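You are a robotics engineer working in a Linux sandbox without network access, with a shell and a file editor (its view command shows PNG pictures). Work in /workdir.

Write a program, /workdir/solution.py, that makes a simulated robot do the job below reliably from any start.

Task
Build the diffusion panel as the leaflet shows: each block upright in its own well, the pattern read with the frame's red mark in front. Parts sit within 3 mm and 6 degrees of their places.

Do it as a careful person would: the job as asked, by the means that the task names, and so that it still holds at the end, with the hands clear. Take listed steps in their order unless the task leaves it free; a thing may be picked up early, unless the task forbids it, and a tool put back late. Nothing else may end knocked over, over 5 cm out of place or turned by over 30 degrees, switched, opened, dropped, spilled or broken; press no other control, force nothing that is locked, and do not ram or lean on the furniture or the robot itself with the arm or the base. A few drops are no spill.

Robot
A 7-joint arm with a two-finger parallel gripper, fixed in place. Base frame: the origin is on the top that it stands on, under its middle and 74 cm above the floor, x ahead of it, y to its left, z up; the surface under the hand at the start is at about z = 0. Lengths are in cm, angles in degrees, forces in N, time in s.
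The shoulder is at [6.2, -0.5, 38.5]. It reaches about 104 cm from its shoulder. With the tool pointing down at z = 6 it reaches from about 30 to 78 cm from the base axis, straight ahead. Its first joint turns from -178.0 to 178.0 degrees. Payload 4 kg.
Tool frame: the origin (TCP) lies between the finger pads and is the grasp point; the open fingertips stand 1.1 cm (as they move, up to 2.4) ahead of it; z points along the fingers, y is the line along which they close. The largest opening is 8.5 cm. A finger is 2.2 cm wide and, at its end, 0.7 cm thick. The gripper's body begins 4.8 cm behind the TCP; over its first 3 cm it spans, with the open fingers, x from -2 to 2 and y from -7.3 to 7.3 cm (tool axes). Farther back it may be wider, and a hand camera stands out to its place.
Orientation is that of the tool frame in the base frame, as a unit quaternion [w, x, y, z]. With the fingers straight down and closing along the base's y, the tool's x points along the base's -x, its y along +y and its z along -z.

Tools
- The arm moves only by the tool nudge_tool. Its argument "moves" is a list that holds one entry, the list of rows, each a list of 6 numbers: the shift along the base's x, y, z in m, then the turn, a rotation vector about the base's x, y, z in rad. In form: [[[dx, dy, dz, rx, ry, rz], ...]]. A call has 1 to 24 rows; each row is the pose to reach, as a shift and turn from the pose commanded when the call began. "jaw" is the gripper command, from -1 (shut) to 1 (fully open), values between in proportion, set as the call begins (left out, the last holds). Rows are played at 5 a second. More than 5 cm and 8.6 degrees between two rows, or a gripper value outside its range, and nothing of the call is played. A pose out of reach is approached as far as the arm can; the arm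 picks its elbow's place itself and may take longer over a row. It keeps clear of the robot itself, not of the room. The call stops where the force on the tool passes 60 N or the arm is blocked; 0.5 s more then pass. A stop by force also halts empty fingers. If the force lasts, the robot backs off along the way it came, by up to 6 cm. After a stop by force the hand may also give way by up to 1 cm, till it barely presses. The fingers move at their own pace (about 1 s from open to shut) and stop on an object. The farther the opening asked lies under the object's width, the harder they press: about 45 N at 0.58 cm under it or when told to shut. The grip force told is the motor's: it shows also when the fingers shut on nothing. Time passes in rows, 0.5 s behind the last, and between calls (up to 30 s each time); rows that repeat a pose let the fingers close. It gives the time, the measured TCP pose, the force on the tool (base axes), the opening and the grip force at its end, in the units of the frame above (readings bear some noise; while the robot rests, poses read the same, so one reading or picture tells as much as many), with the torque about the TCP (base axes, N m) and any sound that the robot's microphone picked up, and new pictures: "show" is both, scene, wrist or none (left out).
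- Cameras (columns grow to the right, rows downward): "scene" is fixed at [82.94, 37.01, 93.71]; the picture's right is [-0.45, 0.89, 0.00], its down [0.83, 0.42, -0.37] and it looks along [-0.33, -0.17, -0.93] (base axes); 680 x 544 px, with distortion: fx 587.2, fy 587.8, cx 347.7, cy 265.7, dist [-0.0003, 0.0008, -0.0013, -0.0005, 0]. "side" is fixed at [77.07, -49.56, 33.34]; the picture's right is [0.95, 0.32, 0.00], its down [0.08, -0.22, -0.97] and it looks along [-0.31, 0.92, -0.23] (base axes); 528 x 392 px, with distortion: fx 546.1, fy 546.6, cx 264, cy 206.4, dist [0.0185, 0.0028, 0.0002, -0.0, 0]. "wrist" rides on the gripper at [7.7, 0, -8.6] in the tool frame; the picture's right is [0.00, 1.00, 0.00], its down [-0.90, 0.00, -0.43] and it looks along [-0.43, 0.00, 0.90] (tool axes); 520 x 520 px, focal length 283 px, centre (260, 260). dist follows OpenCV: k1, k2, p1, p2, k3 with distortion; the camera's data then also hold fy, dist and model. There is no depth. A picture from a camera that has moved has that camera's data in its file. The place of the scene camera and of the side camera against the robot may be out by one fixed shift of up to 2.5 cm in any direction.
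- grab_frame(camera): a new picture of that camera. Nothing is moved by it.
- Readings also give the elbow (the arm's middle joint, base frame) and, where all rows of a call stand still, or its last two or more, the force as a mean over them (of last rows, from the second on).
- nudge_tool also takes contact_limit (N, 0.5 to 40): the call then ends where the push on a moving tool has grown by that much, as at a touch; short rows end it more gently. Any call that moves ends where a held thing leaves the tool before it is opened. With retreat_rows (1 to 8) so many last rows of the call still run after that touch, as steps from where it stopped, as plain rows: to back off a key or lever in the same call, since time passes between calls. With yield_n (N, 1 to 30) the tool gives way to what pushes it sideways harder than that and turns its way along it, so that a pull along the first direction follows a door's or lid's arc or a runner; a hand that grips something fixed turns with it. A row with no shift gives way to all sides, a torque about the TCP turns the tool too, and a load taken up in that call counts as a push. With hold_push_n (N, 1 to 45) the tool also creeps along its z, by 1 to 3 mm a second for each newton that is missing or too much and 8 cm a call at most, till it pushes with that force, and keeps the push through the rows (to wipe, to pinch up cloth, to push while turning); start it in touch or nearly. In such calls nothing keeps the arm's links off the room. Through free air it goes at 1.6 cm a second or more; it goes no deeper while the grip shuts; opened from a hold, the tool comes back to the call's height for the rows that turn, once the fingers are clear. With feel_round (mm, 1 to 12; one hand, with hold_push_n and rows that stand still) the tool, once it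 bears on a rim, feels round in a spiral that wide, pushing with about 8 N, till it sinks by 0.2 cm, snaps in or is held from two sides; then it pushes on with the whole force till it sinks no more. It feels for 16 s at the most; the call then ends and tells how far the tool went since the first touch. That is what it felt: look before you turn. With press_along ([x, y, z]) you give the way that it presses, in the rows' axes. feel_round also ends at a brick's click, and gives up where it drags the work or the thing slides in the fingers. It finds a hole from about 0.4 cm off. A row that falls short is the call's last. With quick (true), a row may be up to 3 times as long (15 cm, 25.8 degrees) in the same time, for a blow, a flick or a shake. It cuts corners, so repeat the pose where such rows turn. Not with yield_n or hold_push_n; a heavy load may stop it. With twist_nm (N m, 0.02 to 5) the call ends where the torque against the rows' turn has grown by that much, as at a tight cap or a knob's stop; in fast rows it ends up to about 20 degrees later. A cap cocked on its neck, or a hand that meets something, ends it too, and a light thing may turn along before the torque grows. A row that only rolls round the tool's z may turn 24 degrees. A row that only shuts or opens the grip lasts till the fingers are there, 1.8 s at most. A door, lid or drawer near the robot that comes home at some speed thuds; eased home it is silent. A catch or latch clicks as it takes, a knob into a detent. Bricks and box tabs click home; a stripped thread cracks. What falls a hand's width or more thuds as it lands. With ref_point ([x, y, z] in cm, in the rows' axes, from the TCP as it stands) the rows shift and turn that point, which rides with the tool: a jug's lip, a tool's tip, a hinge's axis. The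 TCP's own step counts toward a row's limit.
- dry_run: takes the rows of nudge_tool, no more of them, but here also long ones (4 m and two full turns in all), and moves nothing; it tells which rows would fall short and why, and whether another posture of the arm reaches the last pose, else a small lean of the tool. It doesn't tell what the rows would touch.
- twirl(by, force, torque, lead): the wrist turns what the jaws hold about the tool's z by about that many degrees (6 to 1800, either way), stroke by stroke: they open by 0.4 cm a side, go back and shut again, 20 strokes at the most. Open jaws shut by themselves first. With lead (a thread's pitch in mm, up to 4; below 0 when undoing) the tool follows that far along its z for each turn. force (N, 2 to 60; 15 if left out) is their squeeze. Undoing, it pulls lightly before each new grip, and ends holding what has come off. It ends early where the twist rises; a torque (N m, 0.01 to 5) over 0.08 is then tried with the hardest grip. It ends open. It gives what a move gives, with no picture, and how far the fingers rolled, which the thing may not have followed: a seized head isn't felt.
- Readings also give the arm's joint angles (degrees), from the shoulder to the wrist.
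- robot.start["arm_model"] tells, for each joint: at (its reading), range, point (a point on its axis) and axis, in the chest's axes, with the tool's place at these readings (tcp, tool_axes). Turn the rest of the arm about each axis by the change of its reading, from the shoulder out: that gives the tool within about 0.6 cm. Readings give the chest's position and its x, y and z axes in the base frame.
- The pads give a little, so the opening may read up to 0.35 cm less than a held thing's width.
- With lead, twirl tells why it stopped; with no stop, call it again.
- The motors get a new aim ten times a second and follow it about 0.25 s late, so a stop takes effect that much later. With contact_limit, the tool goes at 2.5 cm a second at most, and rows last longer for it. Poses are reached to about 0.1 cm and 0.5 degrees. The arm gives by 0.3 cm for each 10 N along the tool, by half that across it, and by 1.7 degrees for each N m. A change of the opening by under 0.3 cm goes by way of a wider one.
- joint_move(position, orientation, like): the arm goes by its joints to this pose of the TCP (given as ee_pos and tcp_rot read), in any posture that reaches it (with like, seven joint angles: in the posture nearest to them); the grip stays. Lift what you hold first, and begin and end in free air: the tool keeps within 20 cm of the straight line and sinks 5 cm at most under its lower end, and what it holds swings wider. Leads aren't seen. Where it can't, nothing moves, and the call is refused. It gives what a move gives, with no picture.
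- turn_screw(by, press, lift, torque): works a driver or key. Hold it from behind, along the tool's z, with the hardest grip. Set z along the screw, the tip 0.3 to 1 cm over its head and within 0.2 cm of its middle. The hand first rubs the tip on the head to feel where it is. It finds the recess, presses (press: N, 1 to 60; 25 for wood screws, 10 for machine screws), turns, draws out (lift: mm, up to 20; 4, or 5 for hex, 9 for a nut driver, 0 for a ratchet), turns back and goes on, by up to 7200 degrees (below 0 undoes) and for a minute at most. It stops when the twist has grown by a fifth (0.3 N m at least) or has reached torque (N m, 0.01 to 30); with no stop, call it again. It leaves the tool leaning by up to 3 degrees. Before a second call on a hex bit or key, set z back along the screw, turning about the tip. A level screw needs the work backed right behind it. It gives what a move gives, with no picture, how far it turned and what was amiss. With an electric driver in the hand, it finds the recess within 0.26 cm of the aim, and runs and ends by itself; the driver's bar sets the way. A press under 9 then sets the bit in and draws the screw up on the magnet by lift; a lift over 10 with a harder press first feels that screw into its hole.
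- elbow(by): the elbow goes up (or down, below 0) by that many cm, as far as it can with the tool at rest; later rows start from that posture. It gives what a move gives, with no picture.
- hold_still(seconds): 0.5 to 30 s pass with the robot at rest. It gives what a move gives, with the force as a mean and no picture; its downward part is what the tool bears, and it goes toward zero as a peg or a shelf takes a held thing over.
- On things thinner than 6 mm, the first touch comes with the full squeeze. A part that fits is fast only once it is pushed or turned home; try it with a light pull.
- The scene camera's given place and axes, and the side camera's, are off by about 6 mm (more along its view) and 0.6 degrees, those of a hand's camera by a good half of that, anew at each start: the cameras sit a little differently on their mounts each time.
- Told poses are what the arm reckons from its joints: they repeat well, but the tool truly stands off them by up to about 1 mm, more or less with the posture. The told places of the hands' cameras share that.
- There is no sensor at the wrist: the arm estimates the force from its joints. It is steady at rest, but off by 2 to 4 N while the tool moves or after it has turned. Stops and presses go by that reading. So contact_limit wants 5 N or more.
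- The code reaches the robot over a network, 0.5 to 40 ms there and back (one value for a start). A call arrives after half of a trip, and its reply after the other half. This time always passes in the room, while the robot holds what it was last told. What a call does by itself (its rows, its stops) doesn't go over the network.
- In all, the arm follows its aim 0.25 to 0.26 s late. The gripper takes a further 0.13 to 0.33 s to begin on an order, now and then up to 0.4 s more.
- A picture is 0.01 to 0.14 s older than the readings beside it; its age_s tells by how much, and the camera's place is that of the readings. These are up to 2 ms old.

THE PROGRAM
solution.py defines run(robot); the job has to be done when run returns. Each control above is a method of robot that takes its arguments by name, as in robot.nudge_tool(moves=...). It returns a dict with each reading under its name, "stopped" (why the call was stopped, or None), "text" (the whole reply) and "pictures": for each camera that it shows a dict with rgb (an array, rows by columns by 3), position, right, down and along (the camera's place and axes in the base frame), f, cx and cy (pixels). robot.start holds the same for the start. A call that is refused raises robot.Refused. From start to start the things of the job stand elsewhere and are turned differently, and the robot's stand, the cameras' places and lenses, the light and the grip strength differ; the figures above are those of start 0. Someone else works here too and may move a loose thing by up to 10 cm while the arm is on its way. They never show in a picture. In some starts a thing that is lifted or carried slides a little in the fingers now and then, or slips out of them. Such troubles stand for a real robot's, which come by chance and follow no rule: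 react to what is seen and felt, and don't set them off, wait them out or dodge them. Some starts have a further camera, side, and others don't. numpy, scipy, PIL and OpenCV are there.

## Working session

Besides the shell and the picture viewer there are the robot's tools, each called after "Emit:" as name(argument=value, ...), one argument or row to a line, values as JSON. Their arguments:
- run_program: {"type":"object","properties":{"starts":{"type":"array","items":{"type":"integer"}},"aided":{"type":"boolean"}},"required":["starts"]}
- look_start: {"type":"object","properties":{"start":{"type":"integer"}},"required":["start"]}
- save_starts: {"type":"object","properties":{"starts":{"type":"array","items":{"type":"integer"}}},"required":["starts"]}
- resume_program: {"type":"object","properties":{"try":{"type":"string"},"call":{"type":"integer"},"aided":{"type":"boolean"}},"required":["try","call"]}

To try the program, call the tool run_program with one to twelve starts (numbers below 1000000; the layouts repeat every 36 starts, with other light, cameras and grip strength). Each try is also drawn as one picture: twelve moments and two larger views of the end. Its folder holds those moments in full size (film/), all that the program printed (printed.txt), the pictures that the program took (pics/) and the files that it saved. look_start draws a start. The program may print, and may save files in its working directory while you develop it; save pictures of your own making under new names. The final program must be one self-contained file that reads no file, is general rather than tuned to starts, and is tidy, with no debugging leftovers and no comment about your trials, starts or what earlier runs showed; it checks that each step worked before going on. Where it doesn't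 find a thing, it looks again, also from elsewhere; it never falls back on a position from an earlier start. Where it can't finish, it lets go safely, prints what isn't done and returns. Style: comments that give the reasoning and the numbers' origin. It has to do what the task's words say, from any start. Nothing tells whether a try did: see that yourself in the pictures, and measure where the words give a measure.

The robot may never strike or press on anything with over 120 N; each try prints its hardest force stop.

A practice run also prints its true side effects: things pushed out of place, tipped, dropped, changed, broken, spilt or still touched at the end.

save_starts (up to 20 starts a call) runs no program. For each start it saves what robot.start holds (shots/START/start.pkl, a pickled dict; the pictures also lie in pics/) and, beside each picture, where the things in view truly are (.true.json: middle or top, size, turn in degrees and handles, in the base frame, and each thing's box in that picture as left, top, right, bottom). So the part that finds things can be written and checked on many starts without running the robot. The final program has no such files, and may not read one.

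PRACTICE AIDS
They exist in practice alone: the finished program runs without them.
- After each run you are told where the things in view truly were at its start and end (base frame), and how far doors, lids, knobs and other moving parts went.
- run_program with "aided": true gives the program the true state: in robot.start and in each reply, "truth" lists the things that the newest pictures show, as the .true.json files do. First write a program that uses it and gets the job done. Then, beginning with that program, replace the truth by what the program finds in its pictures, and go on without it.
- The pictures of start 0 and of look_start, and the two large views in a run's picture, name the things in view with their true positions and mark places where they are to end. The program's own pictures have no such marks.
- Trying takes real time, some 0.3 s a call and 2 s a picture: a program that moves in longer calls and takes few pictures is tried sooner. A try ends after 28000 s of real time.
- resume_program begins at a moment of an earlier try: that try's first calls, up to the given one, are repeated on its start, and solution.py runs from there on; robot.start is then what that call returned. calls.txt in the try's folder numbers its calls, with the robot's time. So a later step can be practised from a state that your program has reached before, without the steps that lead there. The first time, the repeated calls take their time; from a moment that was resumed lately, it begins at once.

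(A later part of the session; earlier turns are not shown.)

View /workdir/dev/a.png

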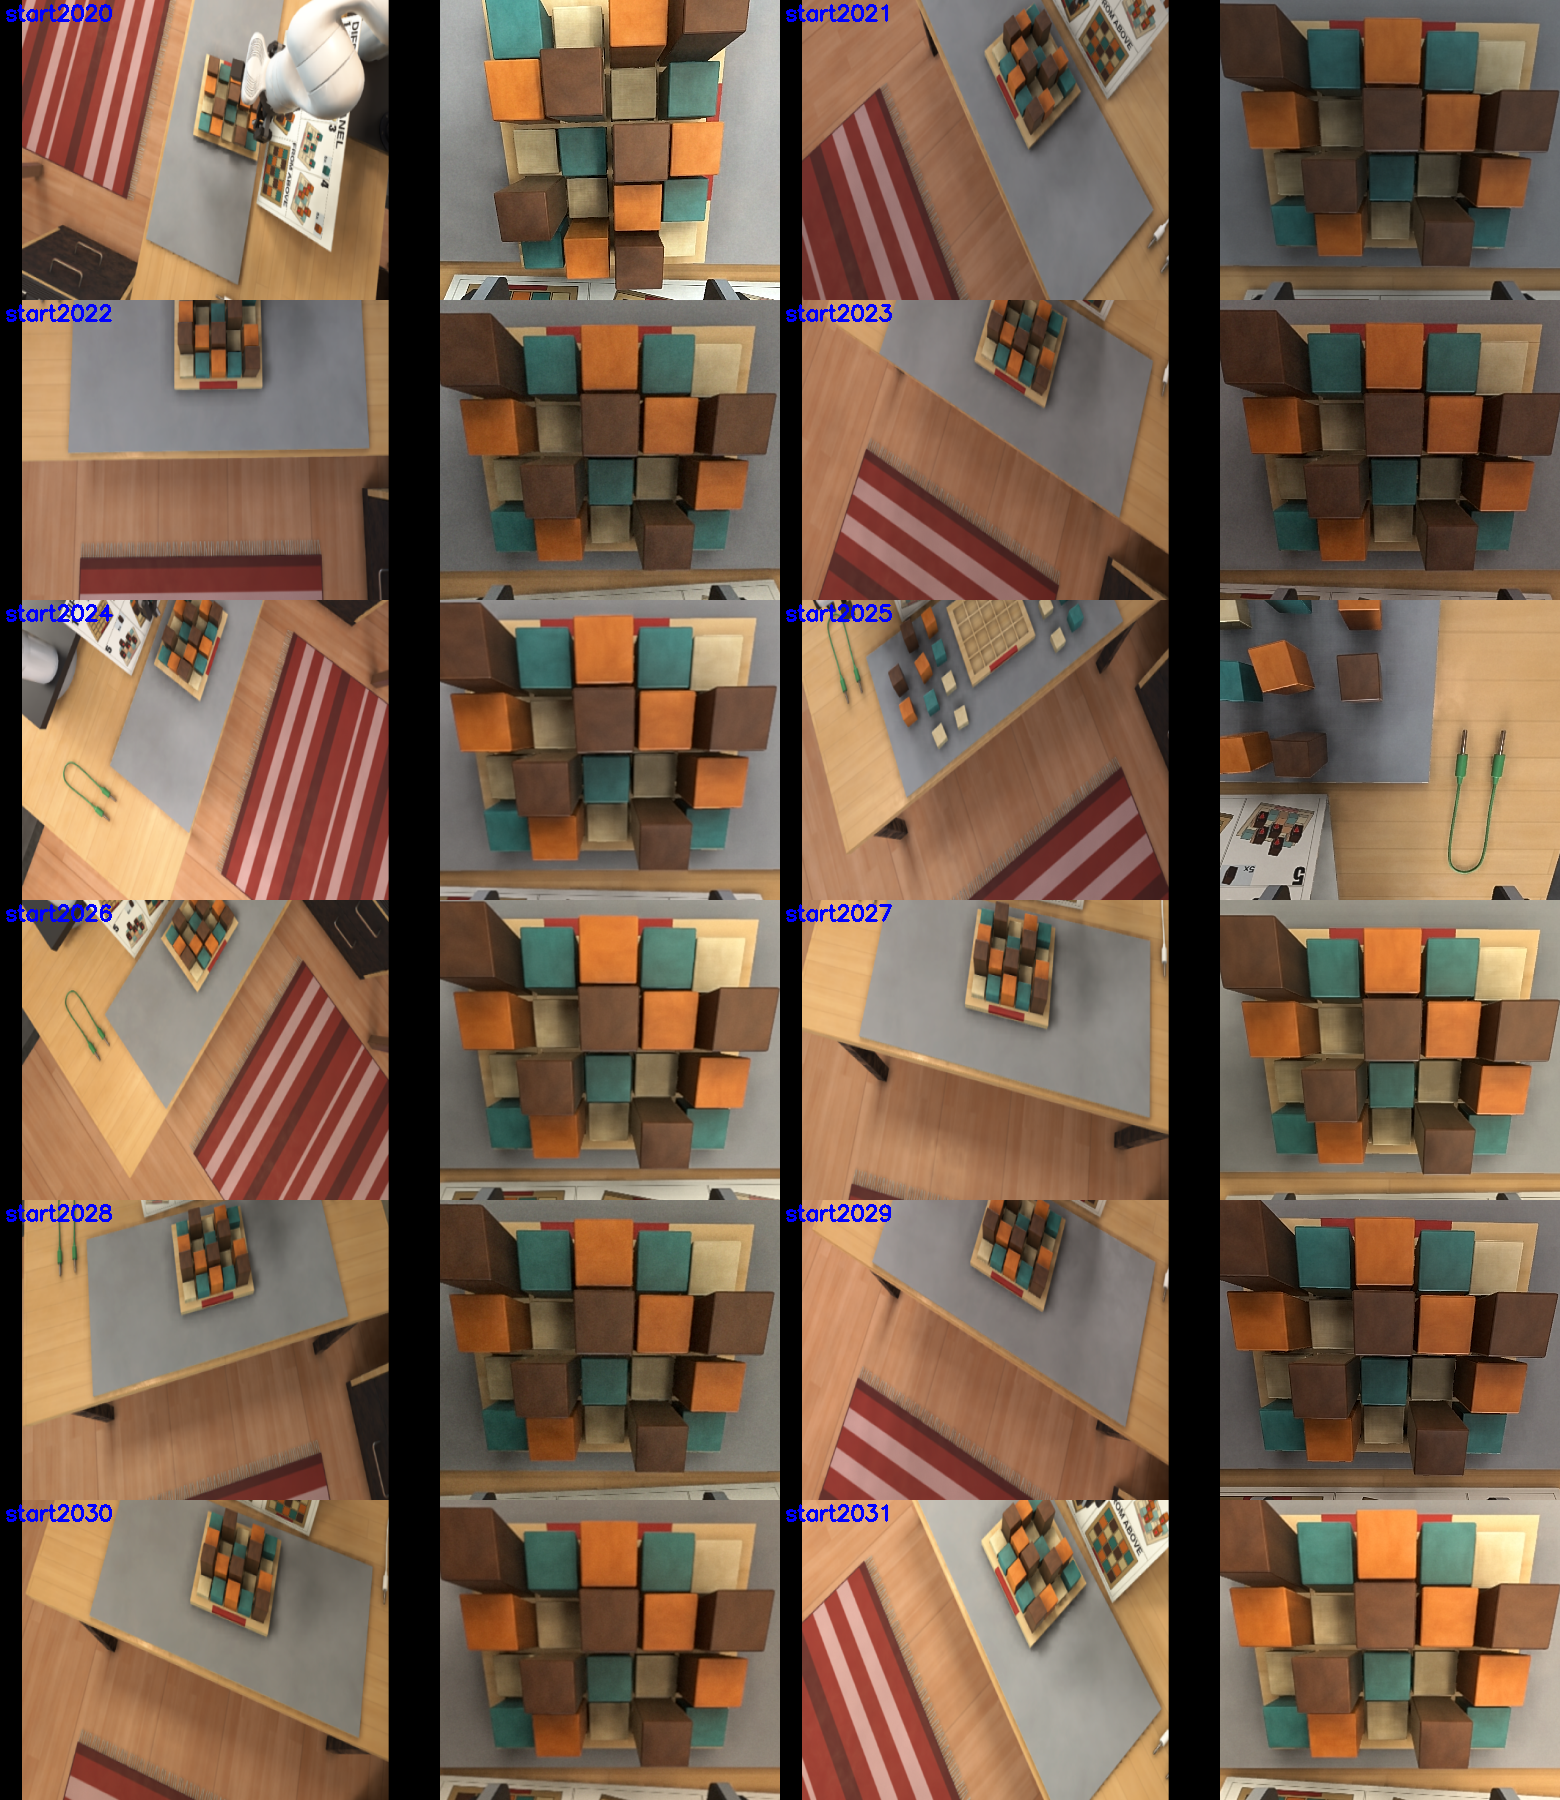

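Emit:
run_program(
  starts=[2025,2032,2033,2034,2035,2036,2037,2038,2039,2040,2041,2042],
  aided=true,
)

```text
start 2025: the program ran to its end; ended at 578 s after 243 calls; force stops 0; side effects: none; picture: runs/024_start2025/film.png
truly, at the start (base frame, cm): panel frame middle [46.8, 27.0, 2.2], turned 90.0 degrees; panel block middle [53.7, 2.3, 3.4], turned -1.0 degrees; panel block middle [45.3, -5.0, 5.4], turned 93.0 degrees; panel block middle [52.3, 45.0, 2.4], turned 91.0 degrees; panel block middle [46.2, 51.0, 4.4], turned -124.0 degrees; panel block middle [45.3, 9.0, 3.4], turned 87.0 degrees; panel block middle [38.3, 45.0, 4.4], turned 94.0 degrees; panel block middle [60.6, 44.8, 2.4], turned -177.0 degrees; panel block middle [52.3, 52.0, 3.4], turned 90.0 degrees; panel block middle [38.3, 2.0, 5.4], turned 88.0 degrees; panel block middle [60.8, 1.6, 2.4], turned -83.0 degrees; panel block middle [45.3, 59.0, 5.4], turned 93.0 degrees; panel block middle [52.3, -5.0, 4.4], turned 91.0 degrees; panel block middle [52.3, 59.0, 5.4], turned 89.0 degrees; panel block middle [60.6, 9.3, 2.4], turned 174.0 degrees; panel block middle [38.3, 9.0, 4.4], turned 94.0 degrees
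truly, at the end (base frame, cm): panel frame middle [46.8, 27.0, 2.2], turned 90.0 degrees; panel block middle [40.7, 18.8, 4.9], turned 0.0 degrees; panel block middle [40.6, 22.9, 6.9], turned 90.0 degrees; panel block middle [48.9, 31.1, 3.9], turned 90.0 degrees; panel block middle [48.8, 35.2, 5.9], turned -90.0 degrees; panel block middle [52.9, 22.9, 4.9], turned 0.0 degrees; panel block middle [44.8, 18.8, 5.9], turned -180.0 degrees; panel block middle [44.8, 35.2, 3.9], turned -90.0 degrees; panel block middle [53.0, 31.1, 4.9], turned 0.0 degrees; panel block middle [44.8, 31.1, 6.9], turned 90.0 degrees; panel block middle [44.8, 22.9, 3.9], turned -90.0 degrees; panel block middle [48.8, 18.8, 6.9], turned 90.0 degrees; panel block middle [40.7, 31.1, 5.9], turned -180.0 degrees; panel block middle [48.8, 27.0, 6.9], turned 0.0 degrees; panel block middle [40.7, 27.0, 3.9], turned -180.0 degrees; panel block middle [48.8, 22.9, 5.9], turned -180.0 degrees
[243] The panel is built.
retries (0, 'feel', 0, 'elbow', 1, 'drops', 0, 'calls', 244) cpu 59

start 2032: the program ran to its end; ended at 611 s after 263 calls; force stops 0; side effects: none; picture: runs/024_start2032/film.png
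truly, at the start (base frame, cm): panel frame middle [47.0, 32.0, 2.2], turned 90.0 degrees; panel block middle [52.6, 7.0, 3.4], turned 86.0 degrees; panel block middle [45.6, 0.0, 5.4], turned 93.0 degrees; panel block middle [53.3, 49.7, 2.4], turned -62.0 degrees; panel block middle [45.5, 57.0, 4.4], turned 89.0 degrees; panel block middle [45.9, 15.9, 3.4], turned 113.0 degrees; panel block middle [38.5, 50.0, 4.4], turned 94.0 degrees; panel block middle [59.5, 50.0, 2.4], turned 92.0 degrees; panel block middle [52.5, 57.0, 3.4], turned 90.0 degrees; panel block middle [38.6, 7.0, 5.4], turned 88.0 degrees; panel block middle [59.6, 7.0, 2.4], turned 86.0 degrees; panel block middle [45.5, 64.0, 5.4], turned 93.0 degrees; panel block middle [52.6, 0.0, 4.4], turned 91.0 degrees; panel block middle [52.5, 64.0, 5.4], turned 89.0 degrees; panel block middle [59.6, 14.0, 2.4], turned 87.0 degrees; panel block middle [39.5, 15.4, 4.4], turned -88.0 degrees
truly, at the end (base frame, cm): panel frame middle [47.0, 32.0, 2.2], turned 90.0 degrees; panel block middle [40.9, 40.2, 4.9], turned 90.0 degrees; panel block middle [40.9, 27.9, 6.9], turned 90.0 degrees; panel block middle [49.1, 36.1, 3.9], turned -90.0 degrees; panel block middle [49.1, 40.2, 5.9], turned 90.0 degrees; panel block middle [40.9, 23.8, 4.9], turned 90.0 degrees; panel block middle [49.1, 27.9, 5.9], turned 90.0 degrees; panel block middle [53.2, 23.8, 3.9], turned -180.0 degrees; panel block middle [53.2, 27.9, 4.9], turned -90.0 degrees; panel block middle [53.2, 40.2, 6.9], turned 90.0 degrees; panel block middle [45.0, 27.9, 3.9], turned 90.0 degrees; panel block middle [49.1, 23.8, 6.9], turned -180.0 degrees; panel block middle [40.8, 36.0, 5.9], turned -180.0 degrees; panel block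 middle [49.0, 32.0, 6.9], turned 0.0 degrees; panel block middle [40.9, 32.0, 3.9], turned 90.0 degrees; panel block middle [45.0, 23.7, 5.9], turned -90.0 degrees
[263] The panel is built.
retries (0, 'feel', 0, 'elbow', 0, 'drops', 0, 'calls', 264) cpu 64

start 2033: the program ran to its end; ended at 600 s after 257 calls; force stops 0; side effects: none; picture: runs/024_start2033/film.png
truly, at the start (base frame, cm): panel frame middle [46.8, 27.0, 2.2], turned 90.0 degrees; panel block middle [52.3, 2.0, 3.4], turned 86.0 degrees; panel block middle [45.3, -5.0, 5.4], turned 93.0 degrees; panel block middle [52.3, 45.0, 2.4], turned 91.0 degrees; panel block middle [45.3, 52.0, 4.4], turned 89.0 degrees; panel block middle [45.3, 9.0, 3.4], turned 87.0 degrees; panel block middle [38.3, 45.0, 4.4], turned 94.0 degrees; panel block middle [59.3, 45.0, 2.4], turned 92.0 degrees; panel block middle [52.3, 52.0, 3.4], turned 90.0 degrees; panel block middle [38.3, 2.0, 5.4], turned 88.0 degrees; panel block middle [60.4, 1.5, 2.4], turned 127.0 degrees; panel block middle [45.3, 59.0, 5.4], turned 93.0 degrees; panel block middle [51.9, -6.1, 4.4], turned 5.0 degrees; panel block middle [52.3, 59.0, 5.4], turned 89.0 degrees; panel block middle [59.3, 9.0, 2.4], turned 87.0 degrees; panel block middle [38.3, 9.0, 4.4], turned 94.0 degrees
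truly, at the end (base frame, cm): panel frame middle [46.8, 27.0, 2.2], turned 90.0 degrees; panel block middle [40.7, 18.8, 4.9], turned 90.0 degrees; panel block middle [44.8, 31.1, 6.9], turned 90.0 degrees; panel block middle [48.9, 31.2, 3.9], turned 90.0 degrees; panel block middle [48.8, 35.2, 5.9], turned 90.0 degrees; panel block middle [40.7, 35.2, 4.9], turned 90.0 degrees; panel block middle [44.8, 18.9, 5.9], turned -180.0 degrees; panel block middle [44.8, 35.3, 3.9], turned 180.0 degrees; panel block middle [52.9, 31.2, 4.9], turned 180.0 degrees; panel block middle [40.7, 23.0, 6.9], turned 90.0 degrees; panel block middle [44.7, 22.9, 3.9], turned 90.0 degrees; panel block middle [48.9, 27.1, 6.9], turned 90.0 degrees; panel block middle [40.6, 31.1, 5.9], turned 90.0 degrees; panel block middle [48.9, 18.8, 6.9], turned 90.0 degrees; panel block middle [40.6, 27.0, 3.9], turned 90.0 degrees; panel block middle [48.9, 23.0, 5.9], turned -180.0 degrees
[211] the brown block has left the fingers.
[257] The panel is built.
retries (0, 'feel', 0, 'elbow', 2, 'drops', 0, 'calls', 258) cpu 66

start 2034: the program ran to its end; ended at 690 s after 284 calls; force stops 0; side effects: none; picture: runs/024_start2034/film.png
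truly, at the start (base frame, cm): panel frame middle [46.8, 32.0, 2.2], turned 90.0 degrees; panel block middle [50.7, 7.0, 3.4], turned -89.0 degrees; panel block middle [45.3, 0.0, 5.4], turned 93.0 degrees; panel block middle [52.3, 50.0, 2.4], turned 91.0 degrees; panel block middle [45.3, 57.0, 4.4], turned 89.0 degrees; panel block middle [45.3, 14.0, 3.4], turned 87.0 degrees; panel block middle [38.1, 48.9, 4.4], turned -76.0 degrees; panel block middle [59.3, 50.0, 2.4], turned 92.0 degrees; panel block middle [52.3, 57.0, 3.4], turned 90.0 degrees; panel block middle [38.3, 7.0, 5.4], turned 88.0 degrees; panel block middle [59.3, 7.0, 2.4], turned 86.0 degrees; panel block middle [46.8, 65.5, 5.4], turned -180.0 degrees; panel block middle [52.3, 0.0, 4.4], turned 91.0 degrees; panel block middle [52.3, 64.0, 5.4], turned 89.0 degrees; panel block middle [59.3, 14.0, 2.4], turned 87.0 degrees; panel block middle [38.3, 14.0, 4.4], turned 94.0 degrees
truly, at the end (base frame, cm): panel frame middle [46.8, 32.0, 2.2], turned 90.0 degrees; panel block middle [40.7, 23.8, 4.9], turned -90.0 degrees; panel block middle [40.7, 27.9, 6.9], turned 90.0 degrees; panel block middle [48.9, 36.1, 3.9], turned 90.0 degrees; panel block middle [44.8, 23.8, 5.9], turned 90.0 degrees; panel block middle [40.7, 40.3, 4.9], turned 90.0 degrees; panel block middle [48.9, 27.9, 5.9], turned 0.0 degrees; panel block middle [53.0, 23.8, 3.9], turned 180.0 degrees; panel block middle [52.9, 27.9, 4.9], turned 90.0 degrees; panel block middle [44.8, 36.1, 6.9], turned 90.0 degrees; panel block middle [44.7, 27.9, 3.9], turned 90.0 degrees; panel block middle [48.8, 23.8, 6.9], turned -180.0 degrees; panel block middle [40.7, 36.1, 5.9], turned 180.0 degrees; panel block middle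 [48.9, 32.0, 6.9], turned 0.0 degrees; panel block middle [40.7, 32.0, 3.9], turned 90.0 degrees; panel block middle [48.9, 40.2, 5.9], turned 180.0 degrees
[83] the teal block isn't where it was.
[219] the brown block has left the fingers.
[284] The panel is built.
retries (0, 'feel', 0, 'elbow', 4, 'drops', 0, 'calls', 285) cpu 89

start 2035: the program ran to its end; ended at 589 s after 246 calls; force stops 0; side effects: none; picture: runs/024_start2035/film.png
truly, at the start (base frame, cm): panel frame middle [41.8, 37.0, 2.2], turned 90.0 degrees; panel block middle [47.3, 12.0, 3.4], turned 86.0 degrees; panel block middle [40.3, 5.0, 5.4], turned 93.0 degrees; panel block middle [47.3, 55.0, 2.4], turned 91.0 degrees; panel block middle [40.3, 62.0, 4.4], turned 89.0 degrees; panel block middle [40.3, 19.0, 3.4], turned 87.0 degrees; panel block middle [33.3, 55.0, 4.4], turned 94.0 degrees; panel block middle [54.3, 55.0, 2.4], turned 92.0 degrees; panel block middle [47.3, 62.0, 3.4], turned 90.0 degrees; panel block middle [33.3, 12.0, 5.4], turned 88.0 degrees; panel block middle [54.3, 12.0, 2.4], turned 86.0 degrees; panel block middle [40.3, 69.0, 5.4], turned 93.0 degrees; panel block middle [47.3, 5.0, 4.4], turned 91.0 degrees; panel block middle [47.3, 69.0, 5.4], turned 89.0 degrees; panel block middle [54.3, 19.0, 2.4], turned 87.0 degrees; panel block middle [33.3, 19.0, 4.4], turned 94.0 degrees
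truly, at the end (base frame, cm): panel frame middle [41.8, 37.0, 2.2], turned 90.0 degrees; panel block middle [39.8, 37.0, 4.9], turned 90.0 degrees; panel block middle [35.7, 32.9, 6.9], turned 90.0 degrees; panel block middle [39.8, 45.2, 3.9], turned 180.0 degrees; panel block middle [48.0, 37.0, 5.9], turned 90.0 degrees; panel block middle [35.7, 28.8, 4.9], turned 90.0 degrees; panel block middle [39.8, 28.8, 5.9], turned 180.0 degrees; panel block middle [48.0, 28.9, 3.9], turned -180.0 degrees; panel block middle [47.9, 41.1, 4.9], turned 0.0 degrees; panel block middle [39.7, 41.1, 6.9], turned 90.0 degrees; panel block middle [39.8, 32.9, 3.9], turned 90.0 degrees; panel block middle [43.9, 28.8, 6.9], turned 0.0 degrees; panel block middle [35.6, 41.1, 5.9], turned -180.0 degrees; panel block middle [43.8, 37.1, 6.9], turned 0.0 degrees; panel block middle [35.7, 37.0, 3.9], turned 90.0 degrees; panel block middle [43.9, 32.9, 5.9], turned -180.0 degrees
[246] The panel is built.
retries (0, 'feel', 0, 'elbow', 3, 'drops', 0, 'calls', 247) cpu 58

start 2036: the program ran to its end; ended at 686 s after 294 calls; force stops 0; side effects: none; picture: runs/024_start2036/film.png
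truly, at the start (base frame, cm): panel frame middle [46.8, 27.0, 2.2], turned 90.0 degrees; panel block middle [52.3, 2.0, 3.4], turned 86.0 degrees; panel block middle [45.3, -5.0, 5.4], turned 93.0 degrees; panel block middle [51.3, 44.3, 2.4], turned -112.0 degrees; panel block middle [45.3, 52.0, 4.4], turned 89.0 degrees; panel block middle [44.2, 7.9, 3.4], turned -106.0 degrees; panel block middle [38.7, 43.8, 4.4], turned 73.0 degrees; panel block middle [59.3, 45.0, 2.4], turned 92.0 degrees; panel block middle [52.3, 52.0, 3.4], turned 90.0 degrees; panel block middle [38.3, 2.0, 5.4], turned 88.0 degrees; panel block middle [59.3, 2.0, 2.4], turned 86.0 degrees; panel block middle [45.3, 59.0, 5.4], turned 93.0 degrees; panel block middle [52.3, -5.0, 4.4], turned 91.0 degrees; panel block middle [52.3, 59.0, 5.4], turned 89.0 degrees; panel block middle [59.3, 9.0, 2.4], turned 87.0 degrees; panel block middle [38.3, 9.0, 4.4], turned 94.0 degrees
truly, at the end (base frame, cm): panel frame middle [46.8, 27.0, 2.2], turned 90.0 degrees; panel block middle [40.6, 35.3, 4.9], turned 90.0 degrees; panel block middle [40.7, 22.9, 6.9], turned 90.0 degrees; panel block middle [52.9, 18.9, 3.9], turned -90.0 degrees; panel block middle [48.8, 35.2, 5.9], turned 90.0 degrees; panel block middle [53.0, 31.1, 4.9], turned -90.0 degrees; panel block middle [44.7, 18.9, 5.9], turned 0.0 degrees; panel block middle [44.8, 35.2, 3.9], turned 180.0 degrees; panel block middle [53.0, 22.9, 4.9], turned 0.0 degrees; panel block middle [44.8, 31.1, 6.9], turned 90.0 degrees; panel block middle [44.8, 22.9, 3.9], turned 90.0 degrees; panel block middle [48.9, 27.1, 6.9], turned 90.0 degrees; panel block middle [40.7, 31.1, 5.9], turned 180.0 degrees; panel block middle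 [48.8, 18.8, 6.9], turned 90.0 degrees; panel block middle [40.7, 27.0, 3.9], turned 90.0 degrees; panel block middle [48.9, 22.9, 5.9], turned 180.0 degrees
[107] the teal block isn't where it was.
[120] the teal block has left the fingers.
[239] the brown block has left the fingers.
[294] The panel is built.
retries (0, 'feel', 0, 'elbow', 4, 'drops', 0, 'calls', 295) cpu 72

start 2037: the program ran to its end; ended at 584 s after 243 calls; force stops 0; side effects: none; picture: runs/024_start2037/film.png
truly, at the start (base frame, cm): panel frame middle [47.2, 29.9, 2.2], turned 179.0 degrees; panel block middle [52.3, 2.0, 3.4], turned 86.0 degrees; panel block middle [45.3, -5.0, 5.4], turned 93.0 degrees; panel block middle [52.2, 46.0, 2.4], turned 97.0 degrees; panel block middle [45.3, 52.0, 4.4], turned 89.0 degrees; panel block middle [45.3, 9.0, 3.4], turned 87.0 degrees; panel block middle [36.8, 46.3, 4.4], turned 59.0 degrees; panel block middle [59.3, 45.0, 2.4], turned 92.0 degrees; panel block middle [52.3, 52.0, 3.4], turned 90.0 degrees; panel block middle [38.3, 2.0, 5.4], turned 88.0 degrees; panel block middle [58.0, 2.0, 2.4], turned -76.0 degrees; panel block middle [45.3, 59.0, 5.4], turned 93.0 degrees; panel block middle [52.3, -5.0, 4.4], turned 91.0 degrees; panel block middle [52.3, 59.0, 5.4], turned 89.0 degrees; panel block middle [58.5, 10.7, 2.4], turned -140.0 degrees; panel block middle [38.3, 9.0, 4.4], turned 94.0 degrees
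truly, at the end (base frame, cm): panel frame middle [47.2, 29.9, 2.2], turned 179.0 degrees; panel block middle [47.2, 27.9, 4.9], turned 89.0 degrees; panel block middle [51.2, 23.7, 6.9], turned 89.0 degrees; panel block middle [55.5, 35.9, 3.9], turned 179.0 degrees; panel block middle [39.0, 32.1, 5.9], turned 89.0 degrees; panel block middle [38.8, 23.9, 4.9], turned 89.0 degrees; panel block middle [55.4, 27.7, 5.9], turned 89.0 degrees; panel block middle [39.0, 28.0, 3.9], turned 179.0 degrees; panel block middle [43.2, 36.1, 4.9], turned -2.0 degrees; panel block middle [43.0, 27.9, 6.9], turned 179.0 degrees; panel block middle [47.1, 23.7, 3.9], turned -91.0 degrees; panel block middle [47.3, 32.0, 6.9], turned 89.0 degrees; panel block middle [43.0, 23.8, 5.9], turned 89.0 degrees; panel block middle [55.4, 31.9, 6.9], turned 89.0 degrees; panel block middle [51.3, 27.8, 3.9], turned 179.0 degrees; panel block middle [51.3, 31.9, 5.9], turned -91.0 degrees
[243] The panel is built.
retries (0, 'feel', 0, 'elbow', 2, 'drops', 0, 'calls', 244) cpu 66

start 2038: the program ran to its end; ended at 592 s after 250 calls; force stops 0; side effects: none; picture: runs/024_start2038/film.png
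truly, at the start (base frame, cm): panel frame middle [46.8, 27.0, 2.2], turned 90.0 degrees; panel block middle [52.9, 0.8, 3.4], turned -92.0 degrees; panel block middle [46.7, -5.0, 5.4], turned 12.0 degrees; panel block middle [52.3, 45.0, 2.4], turned 91.0 degrees; panel block middle [45.3, 52.0, 4.4], turned 89.0 degrees; panel block middle [45.3, 9.0, 3.4], turned 87.0 degrees; panel block middle [38.3, 45.0, 4.4], turned 94.0 degrees; panel block middle [59.3, 45.0, 2.4], turned 92.0 degrees; panel block middle [52.9, 53.3, 3.4], turned 120.0 degrees; panel block middle [38.3, 2.0, 5.4], turned 88.0 degrees; panel block middle [59.3, 2.0, 2.4], turned 86.0 degrees; panel block middle [45.3, 59.0, 5.4], turned 93.0 degrees; panel block middle [53.4, -6.6, 4.4], turned -158.0 degrees; panel block middle [52.3, 59.0, 5.4], turned 89.0 degrees; panel block middle [59.3, 9.0, 2.4], turned 87.0 degrees; panel block middle [38.3, 9.0, 4.4], turned 94.0 degrees
truly, at the end (base frame, cm): panel frame middle [46.8, 27.0, 2.2], turned 90.0 degrees; panel block middle [40.7, 18.8, 4.9], turned -180.0 degrees; panel block middle [52.9, 35.2, 6.9], turned 0.0 degrees; panel block middle [48.9, 31.1, 3.9], turned 90.0 degrees; panel block middle [48.9, 35.2, 5.9], turned 90.0 degrees; panel block middle [44.8, 27.0, 4.9], turned 90.0 degrees; panel block middle [44.8, 18.8, 5.9], turned 180.0 degrees; panel block middle [53.0, 18.8, 3.9], turned 180.0 degrees; panel block middle [53.0, 31.1, 4.9], turned -180.0 degrees; panel block middle [40.7, 22.9, 6.9], turned 90.0 degrees; panel block middle [44.8, 35.2, 3.9], turned 90.0 degrees; panel block middle [48.8, 27.0, 6.9], turned 90.0 degrees; panel block middle [40.6, 31.1, 5.9], turned 90.0 degrees; panel block middle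 [48.9, 18.8, 6.9], turned 90.0 degrees; panel block middle [44.8, 22.9, 3.9], turned 90.0 degrees; panel block middle [48.9, 22.9, 5.9], turned 180.0 degrees
[37] the cream block isn't where it was.
[250] The panel is built.
retries (0, 'feel', 0, 'elbow', 0, 'drops', 0, 'calls', 251) cpu 58

start 2039: the program ran to its end; ended at 594 s after 251 calls; force stops 0; side effects: none; picture: runs/024_start2039/film.png
truly, at the start (base frame, cm): panel frame middle [46.8, 27.0, 2.2], turned 90.0 degrees; panel block middle [52.3, 2.0, 3.4], turned 86.0 degrees; panel block middle [45.3, -5.0, 5.4], turned 93.0 degrees; panel block middle [52.3, 45.0, 2.4], turned 91.0 degrees; panel block middle [45.3, 52.0, 4.4], turned 89.0 degrees; panel block middle [45.3, 9.0, 3.4], turned 87.0 degrees; panel block middle [38.3, 45.0, 4.4], turned 94.0 degrees; panel block middle [59.3, 45.0, 2.4], turned 92.0 degrees; panel block middle [52.3, 52.0, 3.4], turned 90.0 degrees; panel block middle [38.3, 2.0, 5.4], turned 88.0 degrees; panel block middle [59.3, 2.0, 2.4], turned 86.0 degrees; panel block middle [45.3, 59.0, 5.4], turned 93.0 degrees; panel block middle [52.3, -5.0, 4.4], turned 91.0 degrees; panel block middle [52.3, 59.0, 5.4], turned 89.0 degrees; panel block middle [57.9, 8.2, 2.4], turned -67.0 degrees; panel block middle [38.3, 9.0, 4.4], turned 94.0 degrees
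truly, at the end (base frame, cm): panel frame middle [46.7, 26.8, 2.2], turned 91.0 degrees; panel block middle [44.7, 26.8, 4.9], turned 91.0 degrees; panel block middle [40.6, 22.6, 6.9], turned 90.0 degrees; panel block middle [48.7, 30.9, 3.9], turned 91.0 degrees; panel block middle [52.8, 26.8, 5.9], turned 91.0 degrees; panel block middle [52.8, 22.7, 4.9], turned 0.0 degrees; panel block middle [44.7, 18.5, 5.9], turned -180.0 degrees; panel block middle [44.6, 35.0, 3.9], turned -179.0 degrees; panel block middle [52.8, 30.9, 4.9], turned -179.0 degrees; panel block middle [44.5, 30.8, 6.9], turned 91.0 degrees; panel block middle [40.6, 26.7, 3.9], turned 91.0 degrees; panel block middle [48.7, 26.8, 6.9], turned 90.0 degrees; panel block middle [40.5, 30.8, 5.9], turned -180.0 degrees; panel block middle [48.8, 18.6, 6.9], turned 91.0 degrees; panel block middle [44.7, 22.7, 3.9], turned -89.0 degrees; panel block middle [48.8, 22.7, 5.9], turned -180.0 degrees
[251] The panel is built.
retries (0, 'feel', 1, 'elbow', 3, 'drops', 0, 'calls', 252) cpu 55

start 2040: the program ran to its end; ended at 561 s after 241 calls; force stops 0; side effects: none; picture: runs/024_start2040/film.png
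truly, at the start (base frame, cm): panel frame middle [47.8, 27.8, 2.2], turned 90.0 degrees; panel block middle [53.5, 2.8, 3.4], turned 86.0 degrees; panel block middle [48.0, -3.1, 5.4], turned 4.0 degrees; panel block middle [53.2, 45.8, 2.4], turned 91.0 degrees; panel block middle [46.2, 52.7, 4.4], turned 89.0 degrees; panel block middle [46.4, 9.7, 3.4], turned 87.0 degrees; panel block middle [39.2, 45.7, 4.4], turned 94.0 degrees; panel block middle [59.1, 44.5, 2.4], turned -63.0 degrees; panel block middle [53.2, 52.8, 3.4], turned 90.0 degrees; panel block middle [39.5, 2.7, 5.4], turned 88.0 degrees; panel block middle [60.5, 2.8, 2.4], turned 86.0 degrees; panel block middle [44.9, 58.9, 5.4], turned -172.0 degrees; panel block middle [54.9, -3.4, 4.4], turned 124.0 degrees; panel block middle [54.9, 59.3, 5.4], turned -120.0 degrees; panel block middle [60.4, 9.8, 2.4], turned 87.0 degrees; panel block middle [39.4, 9.7, 4.4], turned 94.0 degrees
truly, at the end (base frame, cm): panel frame middle [47.9, 27.8, 2.2], turned 90.0 degrees; panel block middle [45.8, 27.7, 4.9], turned 0.0 degrees; panel block middle [45.8, 31.9, 6.9], turned 0.0 degrees; panel block middle [49.9, 31.9, 3.9], turned 90.0 degrees; panel block middle [54.0, 27.8, 5.9], turned 0.0 degrees; panel block middle [41.8, 19.5, 4.9], turned 90.0 degrees; panel block middle [45.9, 19.6, 5.9], turned -180.0 degrees; panel block middle [45.8, 23.7, 3.9], turned -90.0 degrees; panel block middle [54.0, 23.7, 4.9], turned 0.0 degrees; panel block middle [41.8, 23.6, 6.9], turned 90.0 degrees; panel block middle [45.8, 35.9, 3.9], turned 91.0 degrees; panel block middle [49.9, 19.6, 6.9], turned -180.0 degrees; panel block middle [41.7, 31.8, 5.9], turned 0.0 degrees; panel block middle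 [49.9, 27.8, 6.9], turned -180.0 degrees; panel block middle [41.7, 27.8, 3.9], turned 90.0 degrees; panel block middle [50.0, 23.7, 5.9], turned -180.0 degrees
[241] The panel is built.
retries (0, 'feel', 0, 'elbow', 0, 'drops', 0, 'calls', 242) cpu 54

start 2041: the program ran to its end; ended at 780 s after 323 calls; force stops 0; side effects: none; picture: runs/024_start2041/film.png
truly, at the start (base frame, cm): panel frame middle [47.6, 22.5, 2.2], turned 89.0 degrees; panel block middle [52.9, -2.6, 3.4], turned 85.0 degrees; panel block middle [47.5, -11.3, 5.4], turned 99.0 degrees; panel block middle [53.3, 40.4, 2.4], turned 90.0 degrees; panel block middle [47.3, 48.7, 4.4], turned 9.0 degrees; panel block middle [46.0, 4.5, 3.4], turned 86.0 degrees; panel block middle [39.3, 40.6, 4.4], turned 93.0 degrees; panel block middle [60.3, 40.3, 2.4], turned 91.0 degrees; panel block middle [53.4, 47.4, 3.4], turned 89.0 degrees; panel block middle [38.9, -2.4, 5.4], turned 87.0 degrees; panel block middle [61.2, -3.4, 2.4], turned 0.0 degrees; panel block middle [46.5, 54.5, 5.4], turned 92.0 degrees; panel block middle [52.8, -9.6, 4.4], turned 90.0 degrees; panel block middle [53.5, 54.4, 5.4], turned 88.0 degrees; panel block middle [60.0, 4.3, 2.4], turned 86.0 degrees; panel block middle [39.0, 4.6, 4.4], turned 93.0 degrees
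truly, at the end (base frame, cm): panel frame middle [47.6, 22.5, 2.2], turned 89.0 degrees; panel block middle [53.7, 18.4, 4.9], turned 179.0 degrees; panel block middle [49.6, 14.3, 6.9], turned 89.0 degrees; panel block middle [49.8, 26.6, 3.9], turned 89.0 degrees; panel block middle [53.8, 22.4, 5.9], turned 179.0 degrees; panel block middle [45.6, 22.5, 4.9], turned 89.0 degrees; panel block middle [49.7, 18.4, 5.9], turned 180.0 degrees; panel block middle [45.7, 30.7, 3.9], turned 179.0 degrees; panel block middle [53.8, 26.5, 4.9], turned 0.0 degrees; panel block middle [53.9, 30.6, 6.9], turned 90.0 degrees; panel block middle [41.5, 22.5, 3.9], turned -1.0 degrees; panel block middle [41.5, 18.5, 6.9], turned 90.0 degrees; panel block middle [41.5, 26.6, 5.9], turned 179.0 degrees; panel block middle [49.7, 22.4, 6.9], turned 89.0 degrees; panel block middle [45.6, 18.4, 3.9], turned 90.0 degrees; panel block middle [49.8, 30.6, 5.9], turned 180.0 degrees
[109] the teal block has left the fingers.
[156] the teal block has left the fingers.
[256] the brown block has left the fingers.
[290] the brown block has left the fingers.
[323] The panel is built.
retries (0, 'feel', 0, 'elbow', 3, 'drops', 0, 'calls', 324) cpu 108

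start 2042: the program ran to its end; ended at 927 s after 363 calls; force stops 0; side effects: none; picture: runs/024_start2042/film.png
truly, at the start (base frame, cm): panel frame middle [47.4, 28.4, 2.2], turned 91.0 degrees; panel block middle [53.3, 3.5, 3.4], turned 87.0 degrees; panel block middle [46.4, -3.6, 5.4], turned 94.0 degrees; panel block middle [52.6, 46.5, 2.4], turned 92.0 degrees; panel block middle [45.5, 53.4, 4.4], turned 90.0 degrees; panel block middle [46.9, 9.1, 3.4], turned -167.0 degrees; panel block middle [38.6, 46.3, 4.4], turned 95.0 degrees; panel block middle [59.6, 46.6, 2.4], turned 93.0 degrees; panel block middle [51.6, 54.0, 3.4], turned -35.0 degrees; panel block middle [39.3, 3.3, 5.4], turned 89.0 degrees; panel block middle [60.3, 3.6, 2.4], turned 87.0 degrees; panel block middle [46.1, 62.1, 5.4], turned 70.0 degrees; panel block middle [53.4, -3.5, 4.4], turned 92.0 degrees; panel block middle [52.4, 60.5, 5.4], turned 90.0 degrees; panel block middle [60.2, 10.6, 2.4], turned 88.0 degrees; panel block middle [39.2, 10.3, 4.4], turned 95.0 degrees
truly, at the end (base frame, cm): panel frame middle [47.4, 28.4, 2.2], turned 91.0 degrees; panel block middle [53.6, 24.4, 4.9], turned 91.0 degrees; panel block middle [45.3, 32.5, 6.9], turned 90.0 degrees; panel block middle [53.6, 20.3, 3.9], turned -89.0 degrees; panel block middle [45.5, 20.2, 5.9], turned -179.0 degrees; panel block middle [41.2, 36.5, 4.9], turned -179.0 degrees; panel block middle [49.6, 24.4, 5.9], turned -179.0 degrees; panel block middle [45.2, 36.6, 3.9], turned 91.0 degrees; panel block middle [53.5, 32.7, 4.9], turned -89.0 degrees; panel block middle [41.3, 24.3, 6.9], turned 91.0 degrees; panel block middle [45.5, 24.3, 3.9], turned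 91.0 degrees; panel block middle [49.5, 28.4, 6.9], turned -179.0 degrees; panel block middle [41.2, 32.4, 5.9], turned 1.0 degrees; panel block middle [49.6, 20.3, 6.9], turned 1.0 degrees; panel block middle [41.3, 28.4, 3.9], turned 91.0 degrees; panel block middle [49.4, 36.7, 5.9], turned -179.0 degrees
[38] the cream block isn't where it was.
[62] the cream block has left the fingers.
[107] the teal block has left the fingers.
[207] the orange block has left the fingers.
[323] the brown block has left the fingers.
[363] The panel is built.
retries (0, 'feel', 0, 'elbow', 1, 'drops', 0, 'calls', 364) cpu 163
```

```bash
cd /workdir; python3 dev/chk.py 024; cat dev/chk.py; cat dev/st.py
```

```text
024_start2025 16 0
024_start2032 16 0
024_start2033 16 0
024_start2034 16 0
024_start2035 16 0
024_start2036 16 0
024_start2037 16 0
024_start2038 16 0
024_start2039 16 0
024_start2040 16 0
024_start2041 16 0
024_start2042 16 0
import sys,glob,pickle,numpy as np,cv2
P=['TBCOT','OCTBC','BOBCO','CTOTB']
ims=[]
for d in sorted(glob.glob(f'/workdir/runs/{sys.argv[1]}_*')):
    im=cv2.imread(d+'/film.png'); a=im[600:1000,70:570][130:400,60:480]; b=im[600:870,760:1160]
    fs=sorted(glob.glob(d+'/pics/*_wrist.png'),key=lambda f:int(f.split('/')[-1].split('_')[0]))
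    w=cv2.imread(fs[-1])[20:320,90:430]; s=cv2.imread(sorted(glob.glob(d+'/film/*'))[-1]); s=cv2.resize(s[140:,40:],(440,300),interpolation=cv2.INTER_AREA)
    t=np.hstack([s,w]); cv2.putText(t,d.split('_')[-1],(5,20),0,.7,(255,0,0),2); ims.append(t)
    try: log=pickle.load(open(d+'/log.pkl','rb'))
    except: continue
    tr=[l[2]['truth'] for l in log if l[2].get('truth')]
    if not tr: continue
    tr=tr[-1]; fr=[x for x in tr if x['name']=='panel frame'][0]; 
    print(d[14:],len(tr),max(min(x['tilt'],180-x['tilt']) for x in tr))
while len(ims)%2: ims.append(ims[0]*0)
cv2.imwrite('/workdir/dev/a.png',np.vstack([np.hstack(ims[i:i+2]) for i in range(0,len(ims),2)]))
import pickle,glob,sys,numpy as np
for d in sorted(glob.glob(f'/workdir/runs/{sys.argv[1]}_*')):
    log=pickle.load(open(d+'/log.pkl','rb'))
    print(d[14:],' '.join(f"{k}:{'feel%d'%(r['time_s']-log[k-1][2]['time_s']) if 'feel_round' in kw else kw.get('contact_limit')}/{r['force'][2]}" for k,(n,kw,r) in enumerate(log) if r['stopped'] or 'feel_round' in kw), 'maxF',max(np.linalg.norm(r['force']) for n,kw,r in log if 'force' in r).round(1), [r['sound'] for n,kw,r in log if r.get('sound')] or '')
```

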